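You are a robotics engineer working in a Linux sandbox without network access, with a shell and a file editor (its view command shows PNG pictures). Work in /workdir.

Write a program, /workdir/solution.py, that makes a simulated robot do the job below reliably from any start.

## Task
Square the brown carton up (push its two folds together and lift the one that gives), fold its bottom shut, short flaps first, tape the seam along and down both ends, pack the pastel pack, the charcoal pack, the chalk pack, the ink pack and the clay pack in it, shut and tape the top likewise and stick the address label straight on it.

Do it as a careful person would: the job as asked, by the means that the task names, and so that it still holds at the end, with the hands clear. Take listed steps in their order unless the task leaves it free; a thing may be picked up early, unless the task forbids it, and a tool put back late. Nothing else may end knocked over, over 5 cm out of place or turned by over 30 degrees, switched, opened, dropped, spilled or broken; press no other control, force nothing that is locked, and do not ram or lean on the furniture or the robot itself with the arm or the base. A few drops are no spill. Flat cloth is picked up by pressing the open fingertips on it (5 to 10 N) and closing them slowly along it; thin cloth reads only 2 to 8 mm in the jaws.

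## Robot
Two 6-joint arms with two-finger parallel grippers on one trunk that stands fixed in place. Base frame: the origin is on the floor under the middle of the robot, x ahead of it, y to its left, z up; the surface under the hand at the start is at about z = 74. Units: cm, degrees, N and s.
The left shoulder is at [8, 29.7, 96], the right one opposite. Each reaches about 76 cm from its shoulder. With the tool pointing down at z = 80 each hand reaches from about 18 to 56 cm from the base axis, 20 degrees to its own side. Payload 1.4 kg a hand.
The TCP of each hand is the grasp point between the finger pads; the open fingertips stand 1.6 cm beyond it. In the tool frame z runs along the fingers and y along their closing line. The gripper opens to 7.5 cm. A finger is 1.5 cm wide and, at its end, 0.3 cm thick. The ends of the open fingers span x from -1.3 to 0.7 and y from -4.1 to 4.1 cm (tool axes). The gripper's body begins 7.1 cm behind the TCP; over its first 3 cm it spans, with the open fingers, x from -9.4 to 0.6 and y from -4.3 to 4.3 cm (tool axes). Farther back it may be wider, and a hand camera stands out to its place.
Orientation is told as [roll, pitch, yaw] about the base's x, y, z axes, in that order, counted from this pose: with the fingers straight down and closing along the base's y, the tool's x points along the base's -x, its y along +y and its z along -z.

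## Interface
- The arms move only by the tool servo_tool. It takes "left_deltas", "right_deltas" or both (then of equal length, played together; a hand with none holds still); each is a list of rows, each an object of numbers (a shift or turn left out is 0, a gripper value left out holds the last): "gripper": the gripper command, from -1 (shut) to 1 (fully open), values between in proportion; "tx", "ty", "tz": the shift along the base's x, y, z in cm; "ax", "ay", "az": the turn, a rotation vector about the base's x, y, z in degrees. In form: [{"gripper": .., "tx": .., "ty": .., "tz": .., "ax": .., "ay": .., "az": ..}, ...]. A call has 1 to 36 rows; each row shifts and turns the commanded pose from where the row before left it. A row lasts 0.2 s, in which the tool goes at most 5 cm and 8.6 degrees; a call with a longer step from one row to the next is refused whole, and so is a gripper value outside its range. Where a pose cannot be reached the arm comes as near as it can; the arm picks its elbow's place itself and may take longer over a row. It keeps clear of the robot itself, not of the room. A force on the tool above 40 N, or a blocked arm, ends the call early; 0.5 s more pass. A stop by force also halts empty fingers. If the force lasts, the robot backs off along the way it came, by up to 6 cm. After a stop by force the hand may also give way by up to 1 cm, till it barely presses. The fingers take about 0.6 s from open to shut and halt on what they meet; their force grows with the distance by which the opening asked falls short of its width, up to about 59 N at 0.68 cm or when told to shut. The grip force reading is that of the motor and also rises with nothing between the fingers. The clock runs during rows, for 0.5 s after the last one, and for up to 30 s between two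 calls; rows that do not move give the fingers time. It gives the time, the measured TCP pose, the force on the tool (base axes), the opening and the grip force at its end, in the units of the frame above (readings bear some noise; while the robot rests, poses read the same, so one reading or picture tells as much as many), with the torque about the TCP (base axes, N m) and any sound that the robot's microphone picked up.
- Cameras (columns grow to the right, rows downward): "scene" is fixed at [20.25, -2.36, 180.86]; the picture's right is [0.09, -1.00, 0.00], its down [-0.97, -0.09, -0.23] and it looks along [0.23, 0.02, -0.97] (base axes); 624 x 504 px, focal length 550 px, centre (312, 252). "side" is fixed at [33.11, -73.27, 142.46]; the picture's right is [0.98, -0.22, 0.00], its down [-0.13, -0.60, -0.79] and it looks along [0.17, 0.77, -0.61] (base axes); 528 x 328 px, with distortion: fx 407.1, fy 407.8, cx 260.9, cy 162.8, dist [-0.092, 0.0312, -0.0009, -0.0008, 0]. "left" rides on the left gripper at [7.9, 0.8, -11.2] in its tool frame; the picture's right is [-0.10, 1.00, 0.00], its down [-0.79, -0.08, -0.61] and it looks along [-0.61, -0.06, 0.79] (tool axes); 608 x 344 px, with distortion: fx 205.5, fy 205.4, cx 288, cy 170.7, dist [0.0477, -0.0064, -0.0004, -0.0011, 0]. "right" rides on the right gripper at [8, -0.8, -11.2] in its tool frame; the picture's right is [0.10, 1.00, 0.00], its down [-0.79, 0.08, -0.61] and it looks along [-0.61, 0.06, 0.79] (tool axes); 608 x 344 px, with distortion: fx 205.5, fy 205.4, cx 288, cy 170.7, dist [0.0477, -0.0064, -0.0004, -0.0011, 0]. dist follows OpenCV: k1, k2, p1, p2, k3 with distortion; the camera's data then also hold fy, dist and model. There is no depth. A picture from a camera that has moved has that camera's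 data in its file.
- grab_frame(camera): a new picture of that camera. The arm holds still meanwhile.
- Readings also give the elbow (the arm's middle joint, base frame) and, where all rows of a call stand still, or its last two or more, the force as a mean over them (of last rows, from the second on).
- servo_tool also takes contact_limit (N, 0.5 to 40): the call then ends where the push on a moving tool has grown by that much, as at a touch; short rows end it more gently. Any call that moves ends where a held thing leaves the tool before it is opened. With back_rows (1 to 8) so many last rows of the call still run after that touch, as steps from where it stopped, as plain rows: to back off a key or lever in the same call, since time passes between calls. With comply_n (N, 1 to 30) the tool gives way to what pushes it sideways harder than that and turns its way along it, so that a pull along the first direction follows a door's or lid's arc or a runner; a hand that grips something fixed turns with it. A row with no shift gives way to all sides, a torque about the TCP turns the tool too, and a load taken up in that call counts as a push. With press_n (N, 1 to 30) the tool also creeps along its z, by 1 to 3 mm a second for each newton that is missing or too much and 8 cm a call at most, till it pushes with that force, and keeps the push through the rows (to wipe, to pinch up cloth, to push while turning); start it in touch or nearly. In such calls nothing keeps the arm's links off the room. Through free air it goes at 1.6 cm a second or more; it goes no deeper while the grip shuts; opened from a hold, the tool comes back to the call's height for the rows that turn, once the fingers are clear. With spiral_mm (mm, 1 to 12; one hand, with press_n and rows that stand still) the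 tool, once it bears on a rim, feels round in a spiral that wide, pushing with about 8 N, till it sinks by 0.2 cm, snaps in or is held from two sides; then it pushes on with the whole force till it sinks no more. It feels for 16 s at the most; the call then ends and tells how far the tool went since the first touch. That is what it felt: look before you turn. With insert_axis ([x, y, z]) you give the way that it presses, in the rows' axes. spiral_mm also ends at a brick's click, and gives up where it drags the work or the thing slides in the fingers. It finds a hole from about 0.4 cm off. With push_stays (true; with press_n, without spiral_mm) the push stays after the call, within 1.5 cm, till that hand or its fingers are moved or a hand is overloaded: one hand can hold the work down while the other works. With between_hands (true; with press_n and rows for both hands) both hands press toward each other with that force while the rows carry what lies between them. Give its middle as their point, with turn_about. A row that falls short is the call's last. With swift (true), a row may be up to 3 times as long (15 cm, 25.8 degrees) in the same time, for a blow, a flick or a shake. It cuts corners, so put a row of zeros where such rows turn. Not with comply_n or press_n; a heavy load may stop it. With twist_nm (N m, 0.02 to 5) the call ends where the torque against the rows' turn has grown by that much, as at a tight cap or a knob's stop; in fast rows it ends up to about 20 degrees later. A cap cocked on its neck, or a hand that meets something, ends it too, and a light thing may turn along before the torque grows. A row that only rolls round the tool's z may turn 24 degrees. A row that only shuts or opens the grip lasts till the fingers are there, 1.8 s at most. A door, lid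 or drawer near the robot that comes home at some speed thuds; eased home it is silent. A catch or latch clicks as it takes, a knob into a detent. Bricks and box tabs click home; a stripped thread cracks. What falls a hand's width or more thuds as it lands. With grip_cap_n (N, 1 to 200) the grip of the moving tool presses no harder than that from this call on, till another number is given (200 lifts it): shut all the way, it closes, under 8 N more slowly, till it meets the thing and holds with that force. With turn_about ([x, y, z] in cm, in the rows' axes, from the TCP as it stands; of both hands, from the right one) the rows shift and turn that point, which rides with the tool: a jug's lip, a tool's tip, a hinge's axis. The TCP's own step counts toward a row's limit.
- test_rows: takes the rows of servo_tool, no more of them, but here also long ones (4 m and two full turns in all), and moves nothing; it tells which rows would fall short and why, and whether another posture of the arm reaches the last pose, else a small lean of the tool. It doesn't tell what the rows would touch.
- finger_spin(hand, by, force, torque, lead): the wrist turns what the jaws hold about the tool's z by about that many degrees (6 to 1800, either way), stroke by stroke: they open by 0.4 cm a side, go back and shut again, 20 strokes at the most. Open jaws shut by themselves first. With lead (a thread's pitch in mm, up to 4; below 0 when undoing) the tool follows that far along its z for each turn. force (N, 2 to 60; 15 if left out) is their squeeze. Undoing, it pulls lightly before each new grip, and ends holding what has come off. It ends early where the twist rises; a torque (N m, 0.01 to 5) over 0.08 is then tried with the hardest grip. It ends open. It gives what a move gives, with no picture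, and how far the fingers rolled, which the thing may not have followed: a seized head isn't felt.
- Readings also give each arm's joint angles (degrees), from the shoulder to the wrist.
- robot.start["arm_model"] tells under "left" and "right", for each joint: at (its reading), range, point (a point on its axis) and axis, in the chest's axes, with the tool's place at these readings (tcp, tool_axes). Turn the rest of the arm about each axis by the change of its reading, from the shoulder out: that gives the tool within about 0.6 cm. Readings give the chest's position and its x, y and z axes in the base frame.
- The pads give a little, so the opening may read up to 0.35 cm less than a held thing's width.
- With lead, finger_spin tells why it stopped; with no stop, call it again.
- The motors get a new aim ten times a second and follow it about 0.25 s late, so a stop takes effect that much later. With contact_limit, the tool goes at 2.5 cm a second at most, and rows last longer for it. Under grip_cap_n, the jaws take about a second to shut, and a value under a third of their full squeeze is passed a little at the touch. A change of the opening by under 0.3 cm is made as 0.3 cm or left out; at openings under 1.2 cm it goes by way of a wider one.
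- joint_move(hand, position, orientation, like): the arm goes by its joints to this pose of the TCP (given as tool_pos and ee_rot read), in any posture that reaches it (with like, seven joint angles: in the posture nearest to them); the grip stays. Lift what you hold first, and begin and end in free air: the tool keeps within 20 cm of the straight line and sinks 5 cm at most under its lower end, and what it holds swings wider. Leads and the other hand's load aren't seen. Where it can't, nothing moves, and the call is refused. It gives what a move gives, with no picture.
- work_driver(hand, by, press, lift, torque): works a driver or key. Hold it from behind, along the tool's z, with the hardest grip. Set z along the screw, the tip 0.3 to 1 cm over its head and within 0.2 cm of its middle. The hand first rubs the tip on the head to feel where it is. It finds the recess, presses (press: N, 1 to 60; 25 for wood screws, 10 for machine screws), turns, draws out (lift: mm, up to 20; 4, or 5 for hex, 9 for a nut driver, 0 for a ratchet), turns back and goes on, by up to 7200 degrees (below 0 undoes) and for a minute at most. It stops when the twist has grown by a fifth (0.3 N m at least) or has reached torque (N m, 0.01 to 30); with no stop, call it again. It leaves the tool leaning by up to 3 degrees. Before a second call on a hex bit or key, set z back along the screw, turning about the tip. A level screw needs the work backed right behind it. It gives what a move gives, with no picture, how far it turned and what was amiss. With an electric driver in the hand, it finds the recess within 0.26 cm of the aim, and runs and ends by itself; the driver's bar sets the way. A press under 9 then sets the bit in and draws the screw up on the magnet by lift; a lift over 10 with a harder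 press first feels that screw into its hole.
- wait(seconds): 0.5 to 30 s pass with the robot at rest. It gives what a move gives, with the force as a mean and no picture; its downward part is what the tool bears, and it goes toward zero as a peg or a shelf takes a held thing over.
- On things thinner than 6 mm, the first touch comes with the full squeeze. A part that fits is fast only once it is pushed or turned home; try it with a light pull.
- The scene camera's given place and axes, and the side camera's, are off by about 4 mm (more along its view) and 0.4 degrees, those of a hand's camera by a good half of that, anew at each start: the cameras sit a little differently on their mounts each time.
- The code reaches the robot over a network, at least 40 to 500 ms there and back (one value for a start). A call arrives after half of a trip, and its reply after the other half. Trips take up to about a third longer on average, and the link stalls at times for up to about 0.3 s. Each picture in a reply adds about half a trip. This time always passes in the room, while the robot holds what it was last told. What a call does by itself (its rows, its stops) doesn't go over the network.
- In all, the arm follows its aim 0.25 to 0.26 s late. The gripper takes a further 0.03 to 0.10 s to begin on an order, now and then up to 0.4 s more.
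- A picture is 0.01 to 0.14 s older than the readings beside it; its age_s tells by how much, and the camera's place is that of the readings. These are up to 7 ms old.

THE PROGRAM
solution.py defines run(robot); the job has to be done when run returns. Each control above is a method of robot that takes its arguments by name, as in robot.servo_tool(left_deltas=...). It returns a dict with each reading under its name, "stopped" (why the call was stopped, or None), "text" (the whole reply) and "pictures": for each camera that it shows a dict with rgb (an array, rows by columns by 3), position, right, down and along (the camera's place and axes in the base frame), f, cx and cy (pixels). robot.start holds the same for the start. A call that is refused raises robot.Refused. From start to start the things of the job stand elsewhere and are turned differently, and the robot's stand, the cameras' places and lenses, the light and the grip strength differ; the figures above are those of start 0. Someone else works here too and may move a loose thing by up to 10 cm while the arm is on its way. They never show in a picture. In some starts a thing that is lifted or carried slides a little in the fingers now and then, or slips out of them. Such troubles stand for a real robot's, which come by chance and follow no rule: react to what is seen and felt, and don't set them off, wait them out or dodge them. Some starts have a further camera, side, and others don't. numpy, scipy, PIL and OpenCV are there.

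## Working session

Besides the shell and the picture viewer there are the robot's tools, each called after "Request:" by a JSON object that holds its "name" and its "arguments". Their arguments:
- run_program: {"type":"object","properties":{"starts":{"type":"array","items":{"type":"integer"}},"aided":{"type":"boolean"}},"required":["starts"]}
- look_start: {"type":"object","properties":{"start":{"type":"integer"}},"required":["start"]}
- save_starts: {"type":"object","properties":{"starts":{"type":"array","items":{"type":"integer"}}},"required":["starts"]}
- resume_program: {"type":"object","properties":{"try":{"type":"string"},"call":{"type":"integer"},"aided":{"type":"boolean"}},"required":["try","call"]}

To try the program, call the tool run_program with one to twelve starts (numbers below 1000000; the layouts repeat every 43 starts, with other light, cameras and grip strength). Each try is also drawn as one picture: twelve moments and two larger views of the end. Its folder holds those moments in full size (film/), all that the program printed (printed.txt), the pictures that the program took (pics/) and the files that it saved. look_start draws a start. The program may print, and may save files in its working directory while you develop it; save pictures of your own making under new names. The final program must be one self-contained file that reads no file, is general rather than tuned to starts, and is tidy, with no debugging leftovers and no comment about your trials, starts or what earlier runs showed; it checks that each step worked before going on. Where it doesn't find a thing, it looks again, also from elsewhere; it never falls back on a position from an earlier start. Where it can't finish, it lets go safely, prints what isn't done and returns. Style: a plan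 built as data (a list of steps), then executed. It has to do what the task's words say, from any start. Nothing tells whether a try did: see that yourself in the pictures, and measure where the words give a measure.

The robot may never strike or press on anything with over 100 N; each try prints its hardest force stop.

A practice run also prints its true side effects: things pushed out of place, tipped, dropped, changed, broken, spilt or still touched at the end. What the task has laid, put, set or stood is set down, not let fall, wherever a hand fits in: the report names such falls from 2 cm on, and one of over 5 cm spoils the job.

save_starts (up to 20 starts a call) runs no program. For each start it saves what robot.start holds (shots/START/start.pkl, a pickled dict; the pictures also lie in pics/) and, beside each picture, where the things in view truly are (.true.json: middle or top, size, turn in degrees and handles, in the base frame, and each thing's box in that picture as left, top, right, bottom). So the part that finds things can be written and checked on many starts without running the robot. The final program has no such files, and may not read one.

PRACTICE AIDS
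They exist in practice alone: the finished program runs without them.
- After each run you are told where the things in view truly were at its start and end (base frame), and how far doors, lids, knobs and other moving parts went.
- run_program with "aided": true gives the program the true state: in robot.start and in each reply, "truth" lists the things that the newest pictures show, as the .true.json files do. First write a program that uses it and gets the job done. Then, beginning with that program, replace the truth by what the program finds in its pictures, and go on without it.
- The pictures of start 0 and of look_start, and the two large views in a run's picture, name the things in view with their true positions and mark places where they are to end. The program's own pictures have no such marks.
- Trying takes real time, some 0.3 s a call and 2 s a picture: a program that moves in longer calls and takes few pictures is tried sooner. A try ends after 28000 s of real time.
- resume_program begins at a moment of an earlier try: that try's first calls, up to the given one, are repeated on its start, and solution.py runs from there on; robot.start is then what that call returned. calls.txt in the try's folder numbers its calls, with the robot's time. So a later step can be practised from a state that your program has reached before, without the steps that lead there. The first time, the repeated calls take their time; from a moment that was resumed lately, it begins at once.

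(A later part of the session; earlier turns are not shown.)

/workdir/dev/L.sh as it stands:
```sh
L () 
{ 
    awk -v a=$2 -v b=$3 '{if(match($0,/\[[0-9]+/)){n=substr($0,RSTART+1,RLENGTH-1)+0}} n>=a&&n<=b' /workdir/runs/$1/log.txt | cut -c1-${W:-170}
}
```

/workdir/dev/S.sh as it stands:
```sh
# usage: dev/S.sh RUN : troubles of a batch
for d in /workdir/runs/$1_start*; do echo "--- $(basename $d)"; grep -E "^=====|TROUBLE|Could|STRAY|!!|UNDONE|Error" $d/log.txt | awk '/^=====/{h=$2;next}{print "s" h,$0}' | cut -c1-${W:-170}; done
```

```bash
cd /workdir; . dev/L.sh; L 139_start73 800 830 | cut -c1-220; echo; L 138_start71 280 300 | cut -c1-220; echo; L 137_start7 278 295 | cut -c1-220; cat dev/cp.py dev/vw.py dev/ed.py
```

```text
[800 t1090] seam [ 0.9  0.3 -0.4] | c [41.3 -1.  79.2] yaw 156 shear 89 bb90 bt74 fb90 ft77 rt92
[802 t1091] seam [ 0.9  0.3 -0.5] | c [41.3 -1.  79.2] yaw 156 shear 89 bb90 bt87 fb90 ft90 rt92
[804 t1093] seam [ 1.1  0.3 -0.3] | c [41.3 -1.  79.2] yaw 156 shear 89 bb90 bt88 fb90 ft90 rt92
[806 t1094] seam [ 1.  -0.2 -0.1] | c [41.3 -1.  79.2] yaw 156 shear 89 bb90 bt90 fb90 ft90 rt92
[808 t1095] seam [ 0.7 -0.5 -0.1] | c [41.6 -1.  79.2] yaw 156 shear 89 bb90 bt90 fb90 ft90 rt92
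[809 t1095] lid 0.0 823 
[810 t1095] seek carton [ 40.8  -0.5 155.5  90. ] err [-0.7  0.6 -0.5] shear 88 bb90 bt90 fb90 ft90 rt92
   !! [811] stopped in row 25 (right hand): the held thing left the tool; the commanded pose is now the measured one
[811]  l t1102.9 p[32.2  2.6 86.5] e[ 3.2 -4.6  6.9] r[-12. -10.  -0.] m48 F[-2.4  2.8  6.2] w5.06
[811]  r t1102.9 p[ 52.1 -21.  105.5] e[22.3 26.7 21.1] r[-96. -79. 116.] m38 F[ 0.8 -1.2  0. ] w0.0
TROUBLE [811] Failed tape:276 > tape_up_first_end:198 > travel:360
Could not tape the top: the move was stopped: stopped in row 25 (right hand): the held thing left the tool; the commanded pose is now the measured one
[815 t1109] rejoin left [-0.3  0.5 -1.7] [ 1.7  1.5 -0.4] 
[817 t1112] rejoin right [-0.6 -0.6 -2.2] [ 2.3  5.5 -2.6] 
===== 24 tape the top
[820 t1117] seek carton [ 41.   -0.6 156.4  92.7] err [-0.8  0.4  0.4] shear 88 bb90 bt53 fb90 ft53 lt93 rt92
[821 t1117] seek gun None 
[822 t1117] seek gun None 
[823 t1117] seek gun None 
[825 t1122] seek gun None 
[827 t1124] seek gun None 
[829 t1127] seek gun None 
TROUBLE [829] Failed tape:268 > fetch_gun:87 > find:120
Could not tape the top: the gun is nowhere to be seen

[281 t429] seam [ 0.8  0.  -0.7] | c [41.  -0.9 86.6] yaw 155 shear 87 bb90 fb89 lb98 rb99
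[283 t430] seam [ 0.7 -0.2 -0.5] | c [41.1 -0.8 86.6] yaw 155 shear 87 bb90 fb90 lb98 rb99
[285 t431] seam [ 0.5 -0.3 -0.6] | c [41.1 -0.8 86.6] yaw 155 shear 87 bb90 fb90 lb98 rb99
[286 t431] lid 0.0 975 
[287 t431] seek carton [ 41.3  -0.4 154.6  88.2] err [ 0.2  0.4 -0.4] shear 87 bb90 fb90 lb98 rb99
   !! [288] stopped in row 31 (right hand): the held thing left the tool; the commanded pose is now the measured one
[288]  l t440.1 p[32.9  3.2 93.5] e[ 3.2 -4.2  6.9] r[-12. -11.   0.] m50 F[-1.8  1.2  6.4] w5.0
[288]  r t440.1 p[ 48.7  -2.9 113.1] e[ 8.  41.3 28.2] r[ 91.  62. -87.] m26 F[ 0.5  0.1 -0.1] w0.0
TROUBLE [288] Failed tape:260 > tape_up_first_end:193 > travel:349
Could not tape the bottom: the move was stopped: stopped in row 31 (right hand): the held thing left the tool; the commanded pose is now the measured one
[292 t446] STRAYED left [ 3.2 -4.2  5.3] [-10.9  -9.5  -0.7] 
===== 12 tape the bottom
[297 t456] seek carton [ 43.2  -1.7 154.6  87.3] err [ 0.   0.5 -0.4] shear 87 bb53 fb53 rb99
[298 t456] seek gun None 
[299 t456] seek gun None 
[300 t456] seek gun None 

[279 t535] seam [ 0.7 -0.1 -0.3] | c [40.4  0.6 86.6] yaw 157 shear 87 bb90 fb91 lb100 rb94
[281 t538] seam [ 0.3 -0.3 -0.3] | c [40.6  0.5 86.6] yaw 157 shear 87 bb90 fb91 lb100 rb94
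[282 t538] lid 0.0 1302 
[283 t538] seek carton [ 40.5   1.  155.8  88. ] err [-0.2  0.5 -1.2] shear 87 bb90 fb91 lb100 rb94
   SOUND [284] heard: thud
   !! [284] stopped in row 24 (right hand): the held thing left the tool; the commanded pose is now the measured one
[284]  l t547.3 p[32.2  4.2 93.4] e[ 3.4 -3.7  6.7] r[-12. -11.   0.] m52 F[-2.7  1.6  4.4] w4.95
[284]  r t547.3 p[ 43.3 -16.4 122.8] e[10.7 25.1 38.3] r[-130.  -77.   87.] m28 F[ 0.4 -0.4 -1.4] w0.0
TROUBLE [284] Failed tape:260 > tape_up_first_end:193 > travel:345
Could not tape the bottom: the move was stopped: stopped in row 24 (right hand): the held thing left the tool; the commanded pose is now the measured one
[288 t555] STRAYED left [ 3.7 -3.6  4.4] [ -9.5 -10.3  -0.1] 
===== 12 tape the bottom
[293 t565] seek carton [ 42.3   0.6 156.7  89.4] err [-0.1  0.4 -1.3] shear 87 bb53 fb53 rb94
[294 t565] seek gun None 
[295 t565] seek gun None 
"""cp.py run call... : picture files of grab_frame calls"""
import sys,glob,os
d='/workdir/runs/%s/'%sys.argv[1]
calls=[int(l.split()[0]) for l in open(d+'calls.txt') if 'grab_frame' in l]
pics=[p for p in sorted(glob.glob(d+'pics/*.png'),key=lambda p:int(os.path.basename(p).split('_')[0])) if not os.path.basename(p).startswith('000')]
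M=dict(zip(calls[::-1],pics[::-1]))
for a in sys.argv[2:]:
    n,_,crop=a.partition('@'); k=min(M,key=lambda c:abs(c-int(n))); print(M[k]+('@'+crop if crop else ''),end=' ')
"""views of saved pictures"""
from dv import *
import dv
class FR(Rig):
    def __init__(s,D): s.reading=D['r']; s.errors=D['errors']; s.load=dict.fromkeys(SIDE,NO_LOAD)
def load(f):
    D=pickle.load(open(f if f.startswith('/') else glob.glob('/workdir/runs/'+f+'*.pkl')[0],'rb')); r=FR(D); cam=[c for c in('left','right','scene','side') if c in os.path.basename(f if f.startswith('/') else glob.glob('/workdir/runs/'+f+'*.pkl')[0]).split('_')[-1]][0]
    v=View(D['P'],r,compose(r.pose(cam),undo(r.read_pose(cam))) if cam in SIDE else UNMOVED); return v,D,r
def tc(D):
    T={t['name']:t for t in D['truth']}; g=type('G',(),{'truth':T}); c,yaw,sh,fl=true_carton(g,T); return V(*c[:2],yaw,sh) if c is not None else None
def sub(f,a,b,c=1):
    import glob
    p=glob.glob('/workdir/parts/%s*.py'%f[:2])[0]; s=open(p).read(); assert s.count(a)>=1,(f,a); open(p,'w').write(s.replace(a,b) if c==0 else s.replace(a,b,c))
```

```bash
cd /workdir; bash dev/S.sh 139 | cut -c1-200; cat parts/p5*
```

```text
--- 139_start108
s29 UNDONE []
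--- 139_start109
s29 UNDONE []
--- 139_start110
s29 UNDONE []
--- 139_start113
s29 UNDONE []
--- 139_start45
s15    !! [421] stopped in row 1 (left hand): the held thing left the tool; the commanded pose is now the measured one
s15 TROUBLE [421] Failed pack:262 > stow:227 > travel:360
s15 Could not pack the pastel pack: the move was stopped: stopped in row 1 (left hand): the held thing left the tool; the commanded pose is now the measured one
s29 UNDONE []
--- 139_start46
s25 [905 t1210] STRAYED at end left [ 3.1 -0.8  3.1] [-4.3 -6.7  2.1] 
s25 TROUBLE [905] Failed check_tape:308 > steer:284 > take:239 > travel:360
s25 Could not check the top's tape: the move was stopped: the left hand is held up
s29 UNDONE []
--- 139_start50
s17    !! [559] stopped in row 3 (left hand): the arm was blocked; the commanded pose is now the measured one
s17 TROUBLE [559] Failed pack:262 > stow:235 > lower_pack:207 > settle:295 > shift:284 > line:281 > follow:278 > play:238
s17 Could not pack the chalk pack: the move was stopped: stopped in row 3 (left hand): the arm was blocked; the commanded pose is now the measured one
s17    !! [562] ['left hand out of reach, approached as far as the arm can: row 16 (row 16: joint 4 at its end (1 is at the shoulder); short by 1.7 cm and 5.0 degrees)']
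s29 UNDONE []
--- 139_start59
s26    !! [946] stopped in row 1 (right hand): the force on the tool passed its limit at 46 N (the readings are from after the
s29 UNDONE []
--- 139_start73
s24    !! [811] stopped in row 25 (right hand): the held thing left the tool; the commanded pose is now the measured one
s24 TROUBLE [811] Failed tape:276 > tape_up_first_end:198 > travel:360
s24 Could not tape the top: the move was stopped: stopped in row 25 (right hand): the held thing left the tool; the commanded pose is now the measured one
s24 TROUBLE [829] Failed tape:268 > fetch_gun:87 > find:120
s24 Could not tape the top: the gun is nowhere to be seen
s24 TROUBLE [844] Failed tape:268 > fetch_gun:87 > find:120
s24 Could not tape the top: the gun is nowhere to be seen
s29 TROUBLE [858] Failed return_gun:103 > fetch_gun:87 > find:120
s29 Could not put the gun back: the gun is nowhere to be seen
s29 TROUBLE [872] Failed return_gun:103 > fetch_gun:87 > find:120
--- 139_start77
s19    !! [573] stopped in row 2 (left hand): the force on the tool passed its limit at 40 N (the readings are from after the 
s19 TROUBLE [573] Failed pack:262 > seize:149 > settle:295 > shift:284 > line:281 > follow:278 > play:238
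s19 Could not pack the clay pack: the move was stopped: stopped in row 2 (left hand): the force on the tool passed its limit at 40 N (the readings are from after the stop
s24    !! [875] ["right hand out of reach, approached as far as the arm can: row 1 (row 1: the arm can't take that pose from this posture; short by 0.0 cm and 3.0 degrees
s29 UNDONE []
--- 139_start81
s29 UNDONE []
--- 139_start82
s29 UNDONE []


# ---------------------------------------------------------------- squaring the carton and standing it up

JAWS, PITCH = 3.5, 15
SHUT_TIP, OUTER_TIP = vec(-0.3, 0, 1.6), vec(-0.3, JAWS / 2, 1.6)
FOLDING_YAW, TAPING_YAW = 105, 153


def fold_axes(hand, yaw, lean, pitch=0):
    """Tool axes for a fold. A hand that would lean towards the robot is pitched forward, to spare its wrist."""
    pitch = max(pitch, max(88 - yaw, 0) * max(lean - 30, 0) / 22)
    return turn(Z, yaw - 90) @ turn(X, -lean * SIDE[hand]) @ turn(Y, -pitch) @ DOWN


def notch(angle):
    """Where a corner of this angle lies between the half open fingers."""
    return vec(-0.3, 0, 1.6 - JAWS / 2 * cos(angle / 2) / sin(angle / 2))


def beside_folds(place, aside, up):
    along, across = axes(place)
    middle = at_height(place, TABLE + up) + aside * across
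    return {hand: placing(SHUT_TIP, middle + 20 * side * along, fold_axes(hand, place[2], 32 * (side > 0))) for hand, side in SIDE.items()}


def fold_room(job, place, *ignore):
    """How cramped the hands are at the folds of the flat carton, and how far from their middle that is least."""
    def cramp(aside):
        rooms = [job.room(hand, [pose, shifted(pose, 4 * Z)], 0, ("table", "carton", *ignore))
                 for hand, pose in beside_folds(place, aside, 0).items()]
        return sum(max(15 - joints, 0) / 3 + 3 * max(1.6 - gap, 0) for joints, gap in rooms) + 0.3 * abs(aside), aside

    return min(cramp(aside) for aside in (-3, -1.5, 0, 1.5, 3))


def cheapest(options, cost, further):
    """The option with the least sum of two costs; the further one is slow, and worked out only where it can matter."""
    best, least = None, np.inf
    for value, option in sorted(((cost(option), option) for option in options), key=lambda item: item[0]):
        if value < least and (total := value + further(option)) < least:
            best, least = option, total
    return best


def choose_flat_place(job, *ignore):
    """The place where the flat carton lies clear of the other things, with room for the hands at both its folds."""
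    def cost(place):
        outline = np.vstack([footprint(place, (37.5, wide)) for wide in (12, 25)])
        return (0.15 * norm((place - job.places["flat"]) * (1, 1, 0.3)) + 0.1 * norm((place - (job.work[0], 0, 90)) * (1, 0.7, 0.5))
                + max(0, job.front + 11 - place[0]) + 3 * max(0, 1.5 - job.gap(outline, "carton", "body", *ignore, *PACKS))
                + max(0, -min(block_distance(job.solids[name], outline).min() for name in PACKS)))

    places = [job.places["flat"]] + [vec(x, y, yaw) for x in range(34, 48, 2) for y in range(-9, 6, 2) for yaw in (84, 91, 98)]
    return cheapest(places, cost, lambda place: fold_room(job, place, *ignore)[0])


def slide_flat(job):
    """Slides the flat carton under two fingertips, where its folds are hard to get at."""
    def tips(place, up=0):
        points = {hand: on(place, (11 * side, aside, 1.2 + up), TABLE) for hand, side in SIDE.items()}
        return {hand: placing(TIP, point, leaning(heading(point - arm_base(hand)), 18)) for hand, point in points.items()}

    def press(place, push):
        job.follow({hand: [pushing(hand, pose, TIP, push - 5 * Z)] for hand, pose in tips(place).items()}, speed=1, hold=1)

    for _ in range(3):
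        place = job.find("flat")
        goal, aside = choose_flat_place(job), np.clip(place[0] - 39, -6, 7)
        dbg(job, "flat goal", place, goal, vec(*fold_room(job, place)), vec(*fold_room(job, goal)))
        if fold_room(job, place)[0] < fold_room(job, goal)[0] + 1.2 and astray(place, goal) < 2:
            return
        for hand, pose in tips(place, 4).items():
            job.travel(hand, pose, width=0, hold=1)
        if not job.moved("flat"):
            job.follow({hand: [pose] for hand, pose in tips(place).items()}, speed=1)
            press(place, 0 * Z)
            press(goal, 2 * unit(at_height(goal - place, 0) + 1e-6 * X))
            job.follow({hand: [job.pose(hand), shifted(job.pose(hand), 5 * Z)] for hand in SIDE}, speed=1.5)
            job.note("flat", goal)
            job.park(*SIDE)
            view = job.view()
            for name in PACKS:
                job.seek(view, name)


def reach_folds(job):
    """Sets the shut fingertips on the table beside the two folds. Tells how far from their middle they are."""
    for _ in range(3):
        aside = fold_room(job, job.places["flat"])[1]
        for hand, pose in beside_folds(job.places["flat"], aside, 7).items():
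            job.travel(hand, pose, width=0, hold=1)
        if not job.moved("flat"):
            break
    for up, speed in ((2, 1.2), (-0.6, 0.3)):
        job.follow({hand: [shifted(pose, job.aim[hand][0] - job.pose(hand)[0])]
                    for hand, pose in beside_folds(job.places["flat"], aside, up).items()}, speed, hold=1)
    dbg(job, "touch", aside, fold_room(job, job.places["flat"])[0], [job.spot(hand, SHUT_TIP) for hand in SIDE], job.force("left"), job.force("right"))
    if max(job.spot(hand, SHUT_TIP)[2] for hand in SIDE) > TABLE + 1.5:
        raise Failed("a fingertip found no room beside its fold")
    return aside


class Folds:
    """Pushes the flat carton's folds together between a fingertip of each hand."""

    def __init__(self, job, spot):
        self.job, self.spots, self.yaw = job, {"left": spot, "right": SHUT_TIP}, job.places["flat"][2]
        self.along = axes(job.places["flat"])[0]
        self.left = self.tip("left")
        self.right = at_height(self.left - 37.4 * self.along, self.tip("right")[2] + 0.1)

    def tip(self, hand):
        return self.job.spot(hand, self.spots[hand])

    def squeeze(self, force, lean, tilt=0, down=0):
        """Pushes with the left fold lifted to a tilt, and tells how far apart the fingertips are."""
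        left = self.left - 37 * (1 - cos(tilt)) * self.along + 37 * sin(tilt) * Z
        push = force * unit(self.right - left)
        self.job.follow({"left": [bearing("left", self.spots["left"], left, fold_axes("left", self.yaw, lean), push - down * Z)],
                         "right": [self.pusher(-push)]}, speed=1, spin=3, hold=1)
        return norm(self.tip("left") - self.tip("right"))

    def pusher(self, force):
        return bearing("right", SHUT_TIP, self.right, fold_axes("right", self.yaw, 0), force - Z)

    def buckle(self, lean, down):
        """Pushes ever harder while lifting the left fold. Tells whether it gave."""
        self.job.line("right", self.pusher(3 * self.along), speed=1, hold=1)
        gaps = [self.squeeze(7, lean, down=down)]
        dbg(self.job, "height", self.tip("left")[2] - self.left[2])
        self.left, self.right = self.tip("left"), self.tip("right")
        for force in range(8, 27, 3):
            gaps.append(self.squeeze(force, lean + 25, 18))
            if gaps[-1] < max(gaps) - 1:
                break
        dbg(self.job, "gaps", force, vec(*gaps), "truth")
        return 1 < max(gaps) - gaps[-1] < 3.5 and gaps[-1] < 37

    def lay_down(self, lean):
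        self.squeeze(5, lean + 25, 18)
        self.left, self.right = self.left - 2 * self.along, self.right - 2 * self.along
        self.squeeze(4, lean, 1)
        self.left, self.right = self.left + 1.2 * self.along + 0.3 * Z, self.right - 0.8 * self.along
        self.squeeze(0, lean, 1)


def raise_tip(job, height):
    level = job.pose("left")[0][2] + height
    for _ in range(10):
        if level - job.pose("left")[0][2] > 0.07:
            job.shift("left", Z * min(level - job.pose("left")[0][2] + 0.15, 0.5), hold=1)


def loosen(job, height):
    """Makes the creases give for the first time: a fingertip at this height has to meet the left fold at its very hinge."""
    raise_tip(job, height)
    folds = Folds(job, SHUT_TIP)
    gave = folds.buckle(32, 0 if height else 2)
    folds.lay_down(32)
    return gave


def straddle_fold(job, floor):
    """Brings the left hand's half open fingers over the left fold, the outer one just over the table."""
    tip = job.spot("left", SHUT_TIP)
    job.shift("left", 3 * Z)
    if job.seek(job.view(), "flat"):
        along = axes(job.places["flat"])[0]
        tip += (on(job.places["flat"], (20, 0, 0)) - tip) @ along * along
    over, down = (placing(OUTER_TIP, at_height(tip, floor + up), fold_axes("left", job.places["flat"][2], 15)) for up in (3, 0.2))
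    job.line("left", over, width=JAWS, hold=2)
    job.line("left", shifted(down, job.aim["left"][0] - job.pose("left")[0]), speed=0.5, hold=1)
    job.settle("left", down[0], 0.15)
    dbg(job, "straddled", job.spot("left", OUTER_TIP)[2] - floor, "truth")


def wall_way(yaw, angle):
    return cos(angle) * axes((0, 0, yaw))[0] + sin(angle) * Z


def lying_spot(job):
    return vec(min(job.work[0], job.front + 22.5), job.work[1], TABLE)


def on_corner(foot, yaw, angle, seat, push=None):
    """The left hand's aim with the lifted fold between its fingers, and its force; the right fold is at the foot."""
    corner = foot + 15.3 * wall_way(yaw, 0) + 22.2 * wall_way(yaw, angle)
    force = min(12, 0.15 * norm(foot - corner) / sin(angle)) * unit(foot - corner) if push is None else push * wall_way(yaw, angle + 90)
    force, share = force - seat * wall_way(yaw, angle), min(1, (angle - 35) / 45)
    rotation = fold_axes("left", yaw, min(60, 90 - angle / 2), PITCH * share)
    return bearing("left", (1 - share) * OUTER_TIP + share * notch(angle), corner, rotation, force), force


def open_up(job, aside):
    """Opens the buckled carton while sliding it to the work place. Tells where its right fold then is."""
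    start, first = at_height(job.spot("right", SHUT_TIP), TABLE + 0.6), job.places["flat"][2]
    end = lying_spot(job) + vec(aside, -4, 0.6)
    lag, lead = 0 * Z, 0 * Z
    for angle, share, lean, up, seat, push in ((50, 0.2, 4, 0.2, 1, None), (65, 0.55, 15, 0.5, 1, None), (74, 0.8, 23, 0.8, 1, None),
                                               (82, 1, 28, 1, 1, None), (88, 1, 30, 1, 3, 1.5)):
        foot, yaw = start + share * (end - start), first + share * (90 - first)
        aim, force = on_corner(foot + 0.7 * lag * (1, 1, 0), yaw, angle, seat, push)
        pusher = bearing("right", SHUT_TIP, foot + up * Z + lead, fold_axes("right", yaw, lean), (0.7 - force @ wall_way(yaw, 0)) * wall_way(yaw, 0) - 0.7 * Z)
        job.follow({"left": [aim], "right": [pusher]}, speed=1.5, spin=3)
        lag = job.spot("right", SHUT_TIP) - foot - up * Z
        lead = np.clip(lead - lag * (0, 0.3, 0.7), (0, -1, -0.3), (0, 2.5, 1))
        dbg(job, "opening", angle, lag, lead, "truth")
    foot = at_height(job.spot("right", SHUT_TIP), TABLE + 0.5)
    job.line("left", on_corner(foot, 90, 88, 3, 1.5)[0], speed=1.5)
    job.shift("right", 5 * Z - 6 * Y, speed=2)
    job.solids["carton"] = standing((foot[0] - aside, foot[1] + HALF_SHORT, 90), (16.5, 25, 22.8))
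    job.park("right")
    return foot


def set_creases(job, foot):
    """Pushes the carton past square and onto a long side, and holds it there till its creases have set. It springs back to square."""
    def on_top(aside, z, angle, force):
        return bearing("left", OUTER_TIP, at_height(foot - aside * Y, z), fold_axes("left", 90, 5 + angle / 2, PITCH), -force * Z)

    job.places["tube"] = vec(lying_spot(job)[0], foot[1] - 3, 90)
    job.line("left", *[on_corner(foot, 90, angle, 3, 1.5)[0] for angle in (105, 120, 132)], speed=2, spin=4)
    dbg(job, "leant", job.spot("left", notch(132)) - foot, "truth")
    for aside in (0, 2, 3.5, 4.5, 5, 6, 7, 8, 9):
        job.line("left", on_top(aside, job.spot("left", OUTER_TIP)[2] - 0.5, 45, 6), speed=1.2, spin=4, hold=1)
        dbg(job, "tipping", aside, job.spot("left", OUTER_TIP) - foot, job.force("left"))
        if job.spot("left", OUTER_TIP)[2] < TABLE + 12:
            break
    job.wait(20)
    tip = job.spot("left", OUTER_TIP)
    dbg(job, "bent", tip - foot, "truth")
    rising = [on_top(10.7 + (foot[1] - tip[1] - 10.7) * cos(angle) / cos(45), max(foot[2] + 15.3 * sin(angle), tip[2]), angle, force)
              for angle, force in ((60, 2), (75, 0), (90, 0))]
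    job.line("left", *rising, shifted(rising[-1], 5 * Z), speed=1.5, hold=2)
    job.note("tube", vec(lying_spot(job)[0], tip[1], 90))
    if tip[2] < TABLE + 9:
        raise Failed("the carton got away while its creases were bent")


def square(job):
    if "tube" in job.places and job.seek(job.view(), "tube"):
        return
    for height in (0, 0.3, 0.45):
        slide_flat(job)
        aside = reach_folds(job)
        floor = job.spot("left", SHUT_TIP)[2]
        job.loosened = job.loosened or loosen(job, height)
        if job.loosened:
            straddle_fold(job, floor)
            folds = Folds(job, OUTER_TIP)
            if folds.buckle(15, 0):
                set_creases(job, open_up(job, aside))
                job.find("tube")
                return
            folds.lay_down(15)
            job.loosened = False
        job.follow({hand: [shifted(job.aim[hand], 7 * Z)] for hand in SIDE})
    raise Failed("neither fold gave")


def flap_pinch(centre, yaw, tipped, lead, depth):
    """The pose that holds the upper flap of the lying carton when that is tipped up by an angle."""
    body = turn(Z, yaw - 90) @ turn(Y, tipped)
    flap = body @ turn(Y, lead)
    return placing(TIP, centre + body @ vec(-4.7, 2.5, 7.5) - (FLAP - depth) * flap[:, 0], flap @ turn(Z, -48) @ frame(X, Y))


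def stand_up(job):
    """Takes the carton by a bottom flap and stands it on its top flaps."""
    def entering(depth, lead, up):
        point, rotation = flap_pinch(centre, yaw, 0, 0, depth)
        return placing(TIP, point + rotation @ TIP + up * Z, turn(axes(place)[0], lead) @ rotation)

    job.park("right")
    if "carton" in job.places and not job.seek(job.view(), "tube"):
        job.find("carton")
        return
    for _ in range(3):
        place = job.places["tube"]
        centre, yaw = at_height(place, TABLE + HALF_SHORT + 0.1) + 2 * HALF_SHORT * cos(place[3]) * axes(place)[0], place[2]
        job.travel("left", entering(-3, 25, 2), width=OPEN, hold=1)
        if not job.moved("tube", 2):
            break
    for depth in (3.6, 2.6):
        job.line("left", entering(depth, 20, 0.7), speed=1.5, hold=1)
        job.grip("left", 0, grip_cap_n=200)
        dbg(job, "pinched", job.width("left"), "truth")
        if 0.1 < job.width("left") < 1:
            break
        job.grip("left", OPEN)
    else:
        job.line("left", entering(-3, 25, 2), speed=1.5)
        raise Failed("the fingers missed the flap")
    job.places["carton"], path = vec(*job.work, FOLDING_YAW), []
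    for tipped in range(10, 91, 8):
        share = np.interp(tipped, (16, 70), (0, 1))
        at = at_height(centre + share * (at_height(job.work, 0) - centre), TABLE + 2.5 + 12.5 * sin(tipped) + HALF_SHORT * cos(tipped))
        path.append(flap_pinch(at, yaw + share * (FOLDING_YAW - yaw), tipped, np.interp(tipped, (10, 45, 90), (15, 5, 10)), depth))
    job.line("left", *path, speed=2.5, spin=5, hold=2)
    dbg(job, "hung", "truth")
    stood = at_height(job.work, 86.4)
    job.line("left", flap_pinch(stood + 0.2 * Z, FOLDING_YAW, 90, 4, depth), flap_pinch(stood, FOLDING_YAW, 90, 0, depth), speed=1, spin=3, hold=1)
    job.grip("left", 3.75)
    job.line("left", flap_pinch(stood, FOLDING_YAW, 90, 0, -2.5), speed=2, hold=1)
    job.note("carton", job.places["carton"])
    job.find("carton")
```

```bash
cd /workdir; cat parts/p6*
```

```text
# ---------------------------------------------------------------- the flaps

FACE = vec(0.4, 0, 1.6)


def other(hand):
    return "right" if hand == "left" else "left"


def short_grip(job, depth):
    """The left hand's pose on the upright short flap at its end."""
    along, across = axes(job.places["carton"])
    rotation = frame(sin(28) * across - cos(28) * Z, -across)
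    point = at_height(job.places["carton"], job.crease + 3) + HALF_LONG * along + 0.5 * across
    return backed(placing(TIP, point, rotation), (4.5 - depth) / cos(28))


def long_grip(job, depth):
    """The right hand's pose on the upright near long flap."""
    along, across = axes(job.places["carton"])
    lean = 44 - 1.3 * depth
    point = at_height(job.places["carton"], job.crease + 7.85 - depth) + (0.6 * depth - 9.7) * along - HALF_SHORT * across
    return placing(TIP, point, frame(sin(lean) * along - cos(lean) * Z, -along))


def hold_flap(job, hand, grip):
    """Holds the carton still by an upright flap."""
    if hand in job.anchors:
        return
    for _ in range(3):
        job.travel(hand, grip(job, -2), width=5, hold=1)
        if job.anchors or not job.moved("carton"):
            break
    job.line(hand, shifted(grip(job, 4.5), job.aim[hand][0] - job.pose(hand)[0]), speed=2, hold=1)
    job.settle(hand, grip(job, 4.5)[0], 0.3, 1)
    job.grip(hand, 0, grip_cap_n=200)
    dbg(job, "hold", hand, job.width(hand), "truth")
    if not 0.1 < job.width(hand) < 1:
        raise Failed("the fingers missed the flap")
    job.anchors.add(hand)


def leave_flap(job, hand, grip):
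    if hand in job.anchors:
        job.grip(hand, 5)
        job.line(hand, grip(job, -2))
        job.anchors.remove(hand)


def at_long_wall(job, hand):
    """The tool's axes and the spot of it that touches. The left hand leans in along the far wall, the right one against the near wall."""
    along, across = axes(job.places["carton"])
    if hand == "left":
        return turn(along, -5) @ frame(-sin(53) * along - cos(53) * Z, along), FACE
    return leaning(heading(across), 36, 85), TIP


class Bender:
    """Pushes a flap over with shut fingertips. It feels where they are, and adapts its push so that they do not slide."""

    # How far to bend, the first force, the angle by which the flap may run ahead, the fingertips' last distance from the
    # crease, and how far the wall gives way unfelt for each newton.
    WAYS = {"left": (153, 6, 6, 5.8, 0), "right": (153, 6, 6, 5.8, 0), "far": (87, 8.3, 3, 4.7, 0.06), "near": (87, 8.3, 3, 5.2, 0.06)}

    def __init__(self, job, name):
        self.job, self.name, self.short, self.hand = job, name, name in SIDE, {"far": "left", "near": "right"}.get(name, name)
        self.until, self.force, self.lead, self.last_radius, self.give = self.WAYS[name]
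        self.along, self.across = axes(job.places["carton"])
        self.end = SIDE[self.hand] * self.along
        self.out, self.edge = (self.end, self.across) if self.short else (SIDE[self.hand] * self.across, self.end)
        self.hinge = at_height(job.places["carton"], job.crease)
        self.hinge += HALF_LONG * self.out if self.short else HALF_SHORT * self.out + 0.8 * self.end + 0.35 * Z
        self.angle, self.farther, self.aside, self.drift = job.flaps[name], 0, 0, 0 * Z

    def flap(self, angle):
        return cos(angle) * Z - sin(angle) * self.out

    def crease(self, angle, force):
        return self.hinge + self.drift - self.give * force * cos(angle) * self.out

    def radius(self, angle):
        return np.interp(angle, (25, 70), (5.8 if self.short else 5.6, self.last_radius))

    def contact(self, angle):
        """The tool's axes, and the spot of it that touches."""
        if not self.short:
            return at_long_wall(self.job, self.hand)
        lean, spin = np.interp(angle, (0, 60, 80, 100, 130, 160), (28, 34, 38, 40, 28, 12)), np.interp(angle, (15, 60), (0, 90))
        rotation = turn(self.along, -10) @ frame(-sin(lean) * self.end - cos(lean) * Z, sin(spin) * self.end - cos(spin) * self.across)
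        return rotation, vec(0.4 * sin(spin), 0, 1.6)

    def aim(self, angle, force=0, off=0, held_as=None):
        rotation, spot = self.contact(angle if held_as is None else held_as)
        point = self.crease(angle, force) + self.aside * self.edge
        point += (self.radius(angle) + self.farther) * self.flap(angle) - (0.3 + off) * self.flap(angle + 90)
        return bearing(self.hand, spot, point, rotation, force * self.flap(angle + 90))

    def way(self):
        return self.hand, [self.aim(0, off=2.7)] + [self.aim(angle) for angle in range(0, self.until, 20)]

    def feel(self, goal, force):
        """The flap's angle, and how far the fingertips are from the crease and from their place along it."""
        arm = self.job.spot(self.hand, self.contact(goal)[1]) + 0.3 * self.flap(goal + 90) - self.crease(goal, force)
        return goal + wrap(np.degrees(np.arctan2(-arm @ self.out, arm[2])) - goal), np.hypot(arm @ self.out, arm[2]), arm @ self.edge

    def bend(self, backing, drift):
        """Bends the flap step by step, and tells whether it got there.

        The other hand takes the push: backing gives its aim for a level force, and drift how far the carton has given way.
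        """
        job, hand, force, angles = self.job, self.hand, self.force, [0] * 4
        approach = [self.aim(angle, off=2.7) for angle in np.linspace(0, self.angle, int(self.angle / 20) + 2)]
        job.travel(hand, approach[0], width=0)
        job.line(hand, *approach[1:], speed=2)
        job.settle(hand, approach[-1][0], 0.3, 1)
        lag = (job.aim[hand][0] - approach[-1][0]) * self.short
        self.farther, self.aside = lag @ self.flap(self.angle), lag @ self.edge
        steps = [(self.angle, 0), (self.angle + 15, 0.6 * force), (self.angle + 23, force)]
        for _ in range(24):
            job.follow({hand: [self.aim(*step) for step in steps], other(hand): [backing(push * cos(angle)) for angle, push in steps]},
                       speed=1.2, spin=5)
            self.drift, goal = drift(), steps[-1][0]
            self.angle, reach, off = self.feel(goal, force)
            dbg(job, self.name, round(goal), round(self.angle), reach, off, force, self.farther, self.drift @ self.out, *["truth"] * (not self.short))
            if not 2.8 < reach < 7.7 or not self.short and self.angle > 102:
                job.flaps[self.name] = max(job.flaps[self.name], 0.62 * goal)
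                break
            job.flaps[self.name] = max(job.flaps[self.name], 0.62 * self.angle - 3)
            angles.append(self.angle)
            if self.angle > self.until or (118 if self.short else 72) < self.angle < angles[-5] + 3:
                return True
            force = np.clip(force + 0.12 * (goal + self.lead - self.angle), 3, 13)
            self.farther = np.clip(self.farther * (1 if self.short else 0.6) + 0.45 * (self.radius(self.angle) - reach), -1.2, 1.4 if self.short else 0.6)
            self.aside = np.clip(self.aside - 0.5 * off, -1.5, 1.5) * self.short
            steps = [(min(self.angle + 10, self.until + 7), force)]
        return False

    def finish(self, bent):
        """Holds the bent flap till its crease has set, and lets it spring back."""
        job = self.job
        if not bent:
            here = job.pose(self.hand)
            job.line(self.hand, here, shifted(here, 4 * Z), shifted(here, self.out + 9 * Z), speed=2)
            raise Failed(f"the fingers slid off the {self.name} flap")
        job.wait(3 if self.short else 5)
        dbg(job, "bent", vec(*self.feel(self.angle, 0)), "truth")
        self.farther = self.aside = 0
        steps = [(at, off) for at, off in ((130, 0), (100, 0), (75, 1), (55, 2.5)) if at < self.angle] + [(30, 5)]
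        job.line(self.hand, *[self.aim(at, off=off, held_as=min(max(at, 125), self.angle)) for at, off in steps], speed=2)
        job.note("carton", job.places["carton"])


def keep_in_reach(job, name):
    """Looks at the carton, and steers it back if it stands so that the hands cannot hold it and fold a short flap."""
    job.find("carton")
    ways = [("left", [short_grip(job, -2)]), ("right", [long_grip(job, -2)]), Bender(job, name).way()]
    if any(min(job.room(hand, poses, 0, ("carton", *PACKS))) < 0 for hand, poses in ways):
        steer(job, 96, 0.8)


def fold_short(job, name):
    """Bends a short flap far in, so that it springs back to level. The other hand holds an upright flap."""
    anchor = other(name)
    if job.flaps[name] > 88:
        return
    if not job.anchors:
        keep_in_reach(job, name)
    hold_flap(job, anchor, long_grip if anchor == "right" else short_grip)
    leave_flap(job, name, short_grip if name == "left" else long_grip)
    bender, rest, origin = Bender(job, name), job.aim[anchor], job.pose(anchor)[0]
    bent = bender.bend(lambda push: pushing(anchor, rest, 0 * Z, 0.6 * push * bender.out), lambda: (job.pose(anchor)[0] - origin) * (1, 1, 0))
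    job.line(anchor, rest)
    bender.finish(bent)


def behind_wall(job, hand, force=0, off=0, up=0):
    """The aim with which shut fingers back a long wall at its crease: the left hand's the far one, the right hand's the near one."""
    along, across = axes(job.places["carton"])
    (rotation, spot), (s, thick) = at_long_wall(job, hand), ((-0.5, 1.2) if hand == "left" else (1, 0.3))
    point = at_height(job.places["carton"], job.crease - 2 + up) + s * along + (HALF_SHORT + thick + off) * SIDE[hand] * across
    return bearing(hand, spot, point, rotation, -force * (SIDE[hand] * across + 0.25 * Z))


def fold_long(job, name):
    """Folds a long flap while the other hand backs the opposite wall."""
    hand = "right" if name == "far" else "left"
    leave_flap(job, "right", long_grip)
    steer(job, TAPING_YAW, 1.2 if name == "far" else 1.8)
    for _ in range(3):
        job.travel(hand, behind_wall(job, hand, 0, 2.5, 3), width=0, hold=1)
        if not job.moved("carton"):
            break
    job.line(hand, behind_wall(job, hand, 0, 2), hold=1, speed=1.5)
    job.settle(hand, behind_wall(job, hand, 0, 2)[0], 0.3, 1)
    job.line(hand, behind_wall(job, hand), speed=0.7)
    bender, wall = Bender(job, name), behind_wall(job, hand)[0]
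    bent = bender.bend(lambda push: behind_wall(job, hand, 0.8 * push), lambda: (job.pose(hand)[0] - wall) @ bender.out * bender.out)
    job.line(hand, behind_wall(job, hand), behind_wall(job, hand, 0, 3), behind_wall(job, hand, 0, 3, 5))
    bender.finish(bent)


# ---------------------------------------------------------------- moving the carton between two fingertips

PIVOT_Z = 82.6


class Clamp:
    """Holds the carton with shut fingertips on the middles of its end walls, or of its sides.

    Fingers that lean by 42 degrees or less get a hold on the card; flatter ones reach farther, but slide.
    """

    def __init__(self, job, z, lean, roll, force, swing=10, sideways=False):
        self.job, self.z, self.lean, self.roll, self.force, self.swing, self.sideways = job, z, lean, roll, force, swing, sideways

    def axis(self, place, limit=(0, 180)):
        return axes((0, 0, np.clip(place[2] - 90 * self.sideways, *limit)))[0]

    def pose(self, hand, place, off=0, up=0):
        side, half = SIDE[hand], HALF_SHORT if self.sideways else HALF_LONG
        facing = self.axis(place, vec(69, 111) + 11 * side)
        rotation = turn(facing, -self.swing) @ leaning(heading(-side * facing), self.lean, -self.roll * side)
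        return placing(TIP, at_height(place, self.z + up) + (half + 0.5 + off) * side * self.axis(place), rotation)

    def reaches(self, *places):
        rooms = [self.job.room(hand, [self.pose(hand, place, off) for place in places for off in (0, 2.5)], 0, ("carton", *PACKS)) for hand in SIDE]
        return all(joints > 0 and gap > -0.5 for joints, gap in rooms)

    def carry(self, places, up=0, share=1, speed=1, spin=4, hold=1, **options):
        self.job.follow({hand: [pushing(hand, self.pose(hand, place, 0, up), TIP, 0.45 * Z * (up > 1) - share * self.force * side * self.axis(place))
                                for place in places] for hand, side in SIDE.items()}, speed, spin, hold=hold, **options)

    def take(self):
        job = self.job
        for _ in range(3):
            for hand in SIDE:
                job.travel(hand, self.pose(hand, job.places["carton"], 2.5), width=0, hold=1)
            if not job.moved("carton"):
                break
        place = job.places["carton"][:3]
        for hand in SIDE:
            job.settle(hand, self.pose(hand, place, 2.5)[0], 0.25, 1)
        for share in (0, 1):
            self.carry([place], share=share, hold=share)
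        return place

    def leave(self, place):
        self.job.follow({hand: [self.pose(hand, place, off, up) for off, up in ((0, 0), (2.5, 0), (3, 3))] for hand in SIDE}, speed=1.5)
        self.job.note("carton", place)


def choose_clamp(job, place, goal):
    """A hold that brings the carton to a goal, or else as far towards it as can be, and that place."""
    z, lean, force = job.crease - 2.5, np.interp(job.work[0], (41, 43.5), (50, 56)), 5.5 if job.crease == BOTTOM_UP else 8
    way = vec(*goal[:2], max(goal[2], 112) if place[2] > 120 else goal[2]) - place
    outward = vec(*-3 * axes(place)[0][:2], np.clip(way[2], -10, 10))
    for to in place + np.array([way, way + (2, -0.5, 0), 0.6 * way, 0.3 * way, outward]):
        for swing in (10, 25, 40, -10):
            for fits, clamp in ((max(place[2], to[2]) < 120, Clamp(job, z, 42, 70, force, swing)),
                                (min(place[2], to[2]) > 120 and to[2] > place[2] - 12, Clamp(job, z, 42, 70, force, swing, True)),
                                (True, Clamp(job, z, lean, 10, force, swing))):
                if fits and clamp.reaches(place, to):
                    return clamp, to
    raise Failed("the carton is out of reach")


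def astray(place, goal):
    """How far a place is from a goal, in shares of what does no harm."""
    return max(norm((place - goal)[:2]) / 2.5, abs(place[2] - goal[2]) / 5)


def steer(job, yaw, slack=1):
    """Slides and turns the carton to the work place, unless it is near enough. The fingers lead it by as much as it trails."""
    goal = vec(*job.work, yaw)
    for passes in range(7):
        place = job.find("carton")[:3]
        if astray(place, goal) < slack + 0.15 * passes:
            return
        if passes == 6:
            raise Failed("the carton would not follow the fingers")
        clamp, to = choose_clamp(job, place, goal)
        aim, ahead = clamp.take(), to
        for _ in range(4):
            clamp.carry(np.linspace(aim, ahead, int(astray(aim, ahead) / 3) + 2)[1:], speed=1.2, hold=2)
            job.note("carton", ahead)
            job.seek(job.view(), "carton")
            before, place, aim = place, job.places["carton"][:3], ahead
            ahead = to + np.clip(aim + 0.8 * (to - place) - to, (-2.5, -2.5, -16), (2.5, 2.5, 16))
            dbg(job, "steer", clamp.lean, clamp.sideways, clamp.swing, to, aim, place)
            if not 0.5 < astray(place, to) < astray(before, to) + 0.3 or clamp.lean > 45 or not clamp.reaches(ahead):
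                break
        clamp.leave((aim + place) / 2)


def turn_over(job):
    """Lifts the carton by its ends, below its middle, so that its shut end swings down."""
    steer(job, 90, 1.8)
    x, clamp = max(min(job.work[0], 40), job.front + 9), Clamp(job, PIVOT_Z, 42, 70, 7, 20)
    goal = vec(x - 1, max(job.work[1], 1.5 * (x - 40)), 90)
    clamp.carry(np.linspace(clamp.take(), goal, 4)[1:], hold=0)
    for clamp.swing, hold in ((20, 1), (-20, 3), (0, 1)):
        clamp.carry([goal], 7.4, spin=5, hold=hold)
    dbg(job, "hung", "truth")
    clamp.carry([goal], 2.5, hold=0)
    clamp.carry([goal], 0, speed=0.3, may_stop=True)
    clamp.leave(goal)
    if tape_leg(job, "left")[:, 0].min() > LEG_CONTRAST:
        raise Failed("the carton did not swing over")
    job.crease, job.flaps = UPRIGHT, dict.fromkeys(FLAPS, 0)
    job.find("carton")
```

```bash
cd /workdir; . dev/L.sh; L 139_start77 560 600 | cut -c1-200; grep -E "^5(6[5-9]|7[0-5]) " runs/139_start77/calls.txt | cut -c1-200; grep errors runs/139_start77/log.txt; python3 -c "import pyflakes; print('pf')"; python3 -c "import pylint; print('pl')"
```

```text
[563 t781] seek carton [39.7  1.  85.3 89.3] err [-0.4  0.1 -0.7] shear 91 fb90 rb90
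[566 t781] berth ink [0.4 3.9] | s 0.5 b 3.9 z [77.1, 81.1] yaw 0 tilt 0
CHECKPOINT 18 call 566 t 781.5
===== 19 pack the clay pack
[567 t781] seek carton [39.7  1.  85.3 89.4] err [-0.4  0.1 -0.7] shear 91 fb90 rb90
[568 t781] seek clay [ 53.3  36.7 134.1] err [-0.3  0.1 -0.9]
[570 t788] seek near clay [ 53.3  36.9 134.6] err [-0.3  0.3 -0.4]
[570 t788] grasp [180, 0, 0] 
   !! [573] stopped in row 2 (left hand): the force on the tool passed its limit at 40 N (the readings are from after the 
[573]  l t793.1 p[53.  37.1 75.7] e[-0.6 -0.4 -0.2] r[-0.  0. -0.] m6 F[-3.9  0.1  0.3] w7.06
[573]  r t793.1 p[ 11.2 -47.   98.9] e[ 0.2 -0.  -0.1] r[ 0.  0. -0.] m9 F[-0.3 -0.1 -0.2] w0.0
TROUBLE [573] Failed pack:262 > seize:149 > settle:295 > shift:284 > line:281 > follow:278 > play:238
Could not pack the clay pack: the move was stopped: stopped in row 2 (left hand): the force on the tool passed its limit at 40 N (the readings are from after the stop); t
[576 t797] rejoin left [ 0.  -0.  -1.7] [ 0.   0.7 -0. ] 
===== 19 pack the clay pack
[579 t802] seek carton [39.7  1.  85.3 89.4] 
[580 t802] seek clay [ 53.3  36.7 134.3] err [-0.3  0.1 -0.7]
[582 t808] seek near clay [ 53.4  36.8 134.4] err [-0.2  0.2 -0.6]
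[582 t808] grasp [180, 5, 0] 
[591 t819] seized clay 4.4 -0.5 | s 36.5 b 10.9 z [74.0, 76.4] yaw 49 tilt 0
   route left [592] clearance [1.7 3.7 3.6 3.6 3.5 3.5 3.3 2.7 2.  1.4 0.7]
[594 t825] seek carton [39.6  1.  85.5 91. ] err [-0.5  0.1 -0.5] shear 91 fb90
[599 t830] entry clay [-0.   0.2 -0. ] | s 0.0 b -2.9 z [83.9, 86.9] yaw 89 tilt 5
565 783.7 s grab_frame
566 783.8 s grab_frame
567 783.9 s grab_frame
568 784.7 s grab_frame
569 788.1 s servo_tool
570 788.2 s grab_frame
571 790.2 s servo_tool
572 792.0 s servo_tool
573 793.1 s servo_tool
574 793.9 s servo_tool
575 796.0 s servo_tool
[25 t50] errors [-0.  -0.1  0.3  1.5  0.8  1.3  0.3 -0.1 -0.1] 80.7 
[43 t81] errors [-0.5  0.5  0.2  1.2 -0.2  0.5  0.3  0.2 -0.1] 81.0 Traceback (most recent call last):
  File "<string>", line 1, in <module>
    import pyflakes; print('pf')
    ^^^^^^^^^^^^^^^
ModuleNotFoundError: No module named 'pyflakes'
Traceback (most recent call last):
  File "<string>", line 1, in <module>
    import pylint; print('pl')
    ^^^^^^^^^^^^^
ModuleNotFoundError: No module named 'pylint'
```

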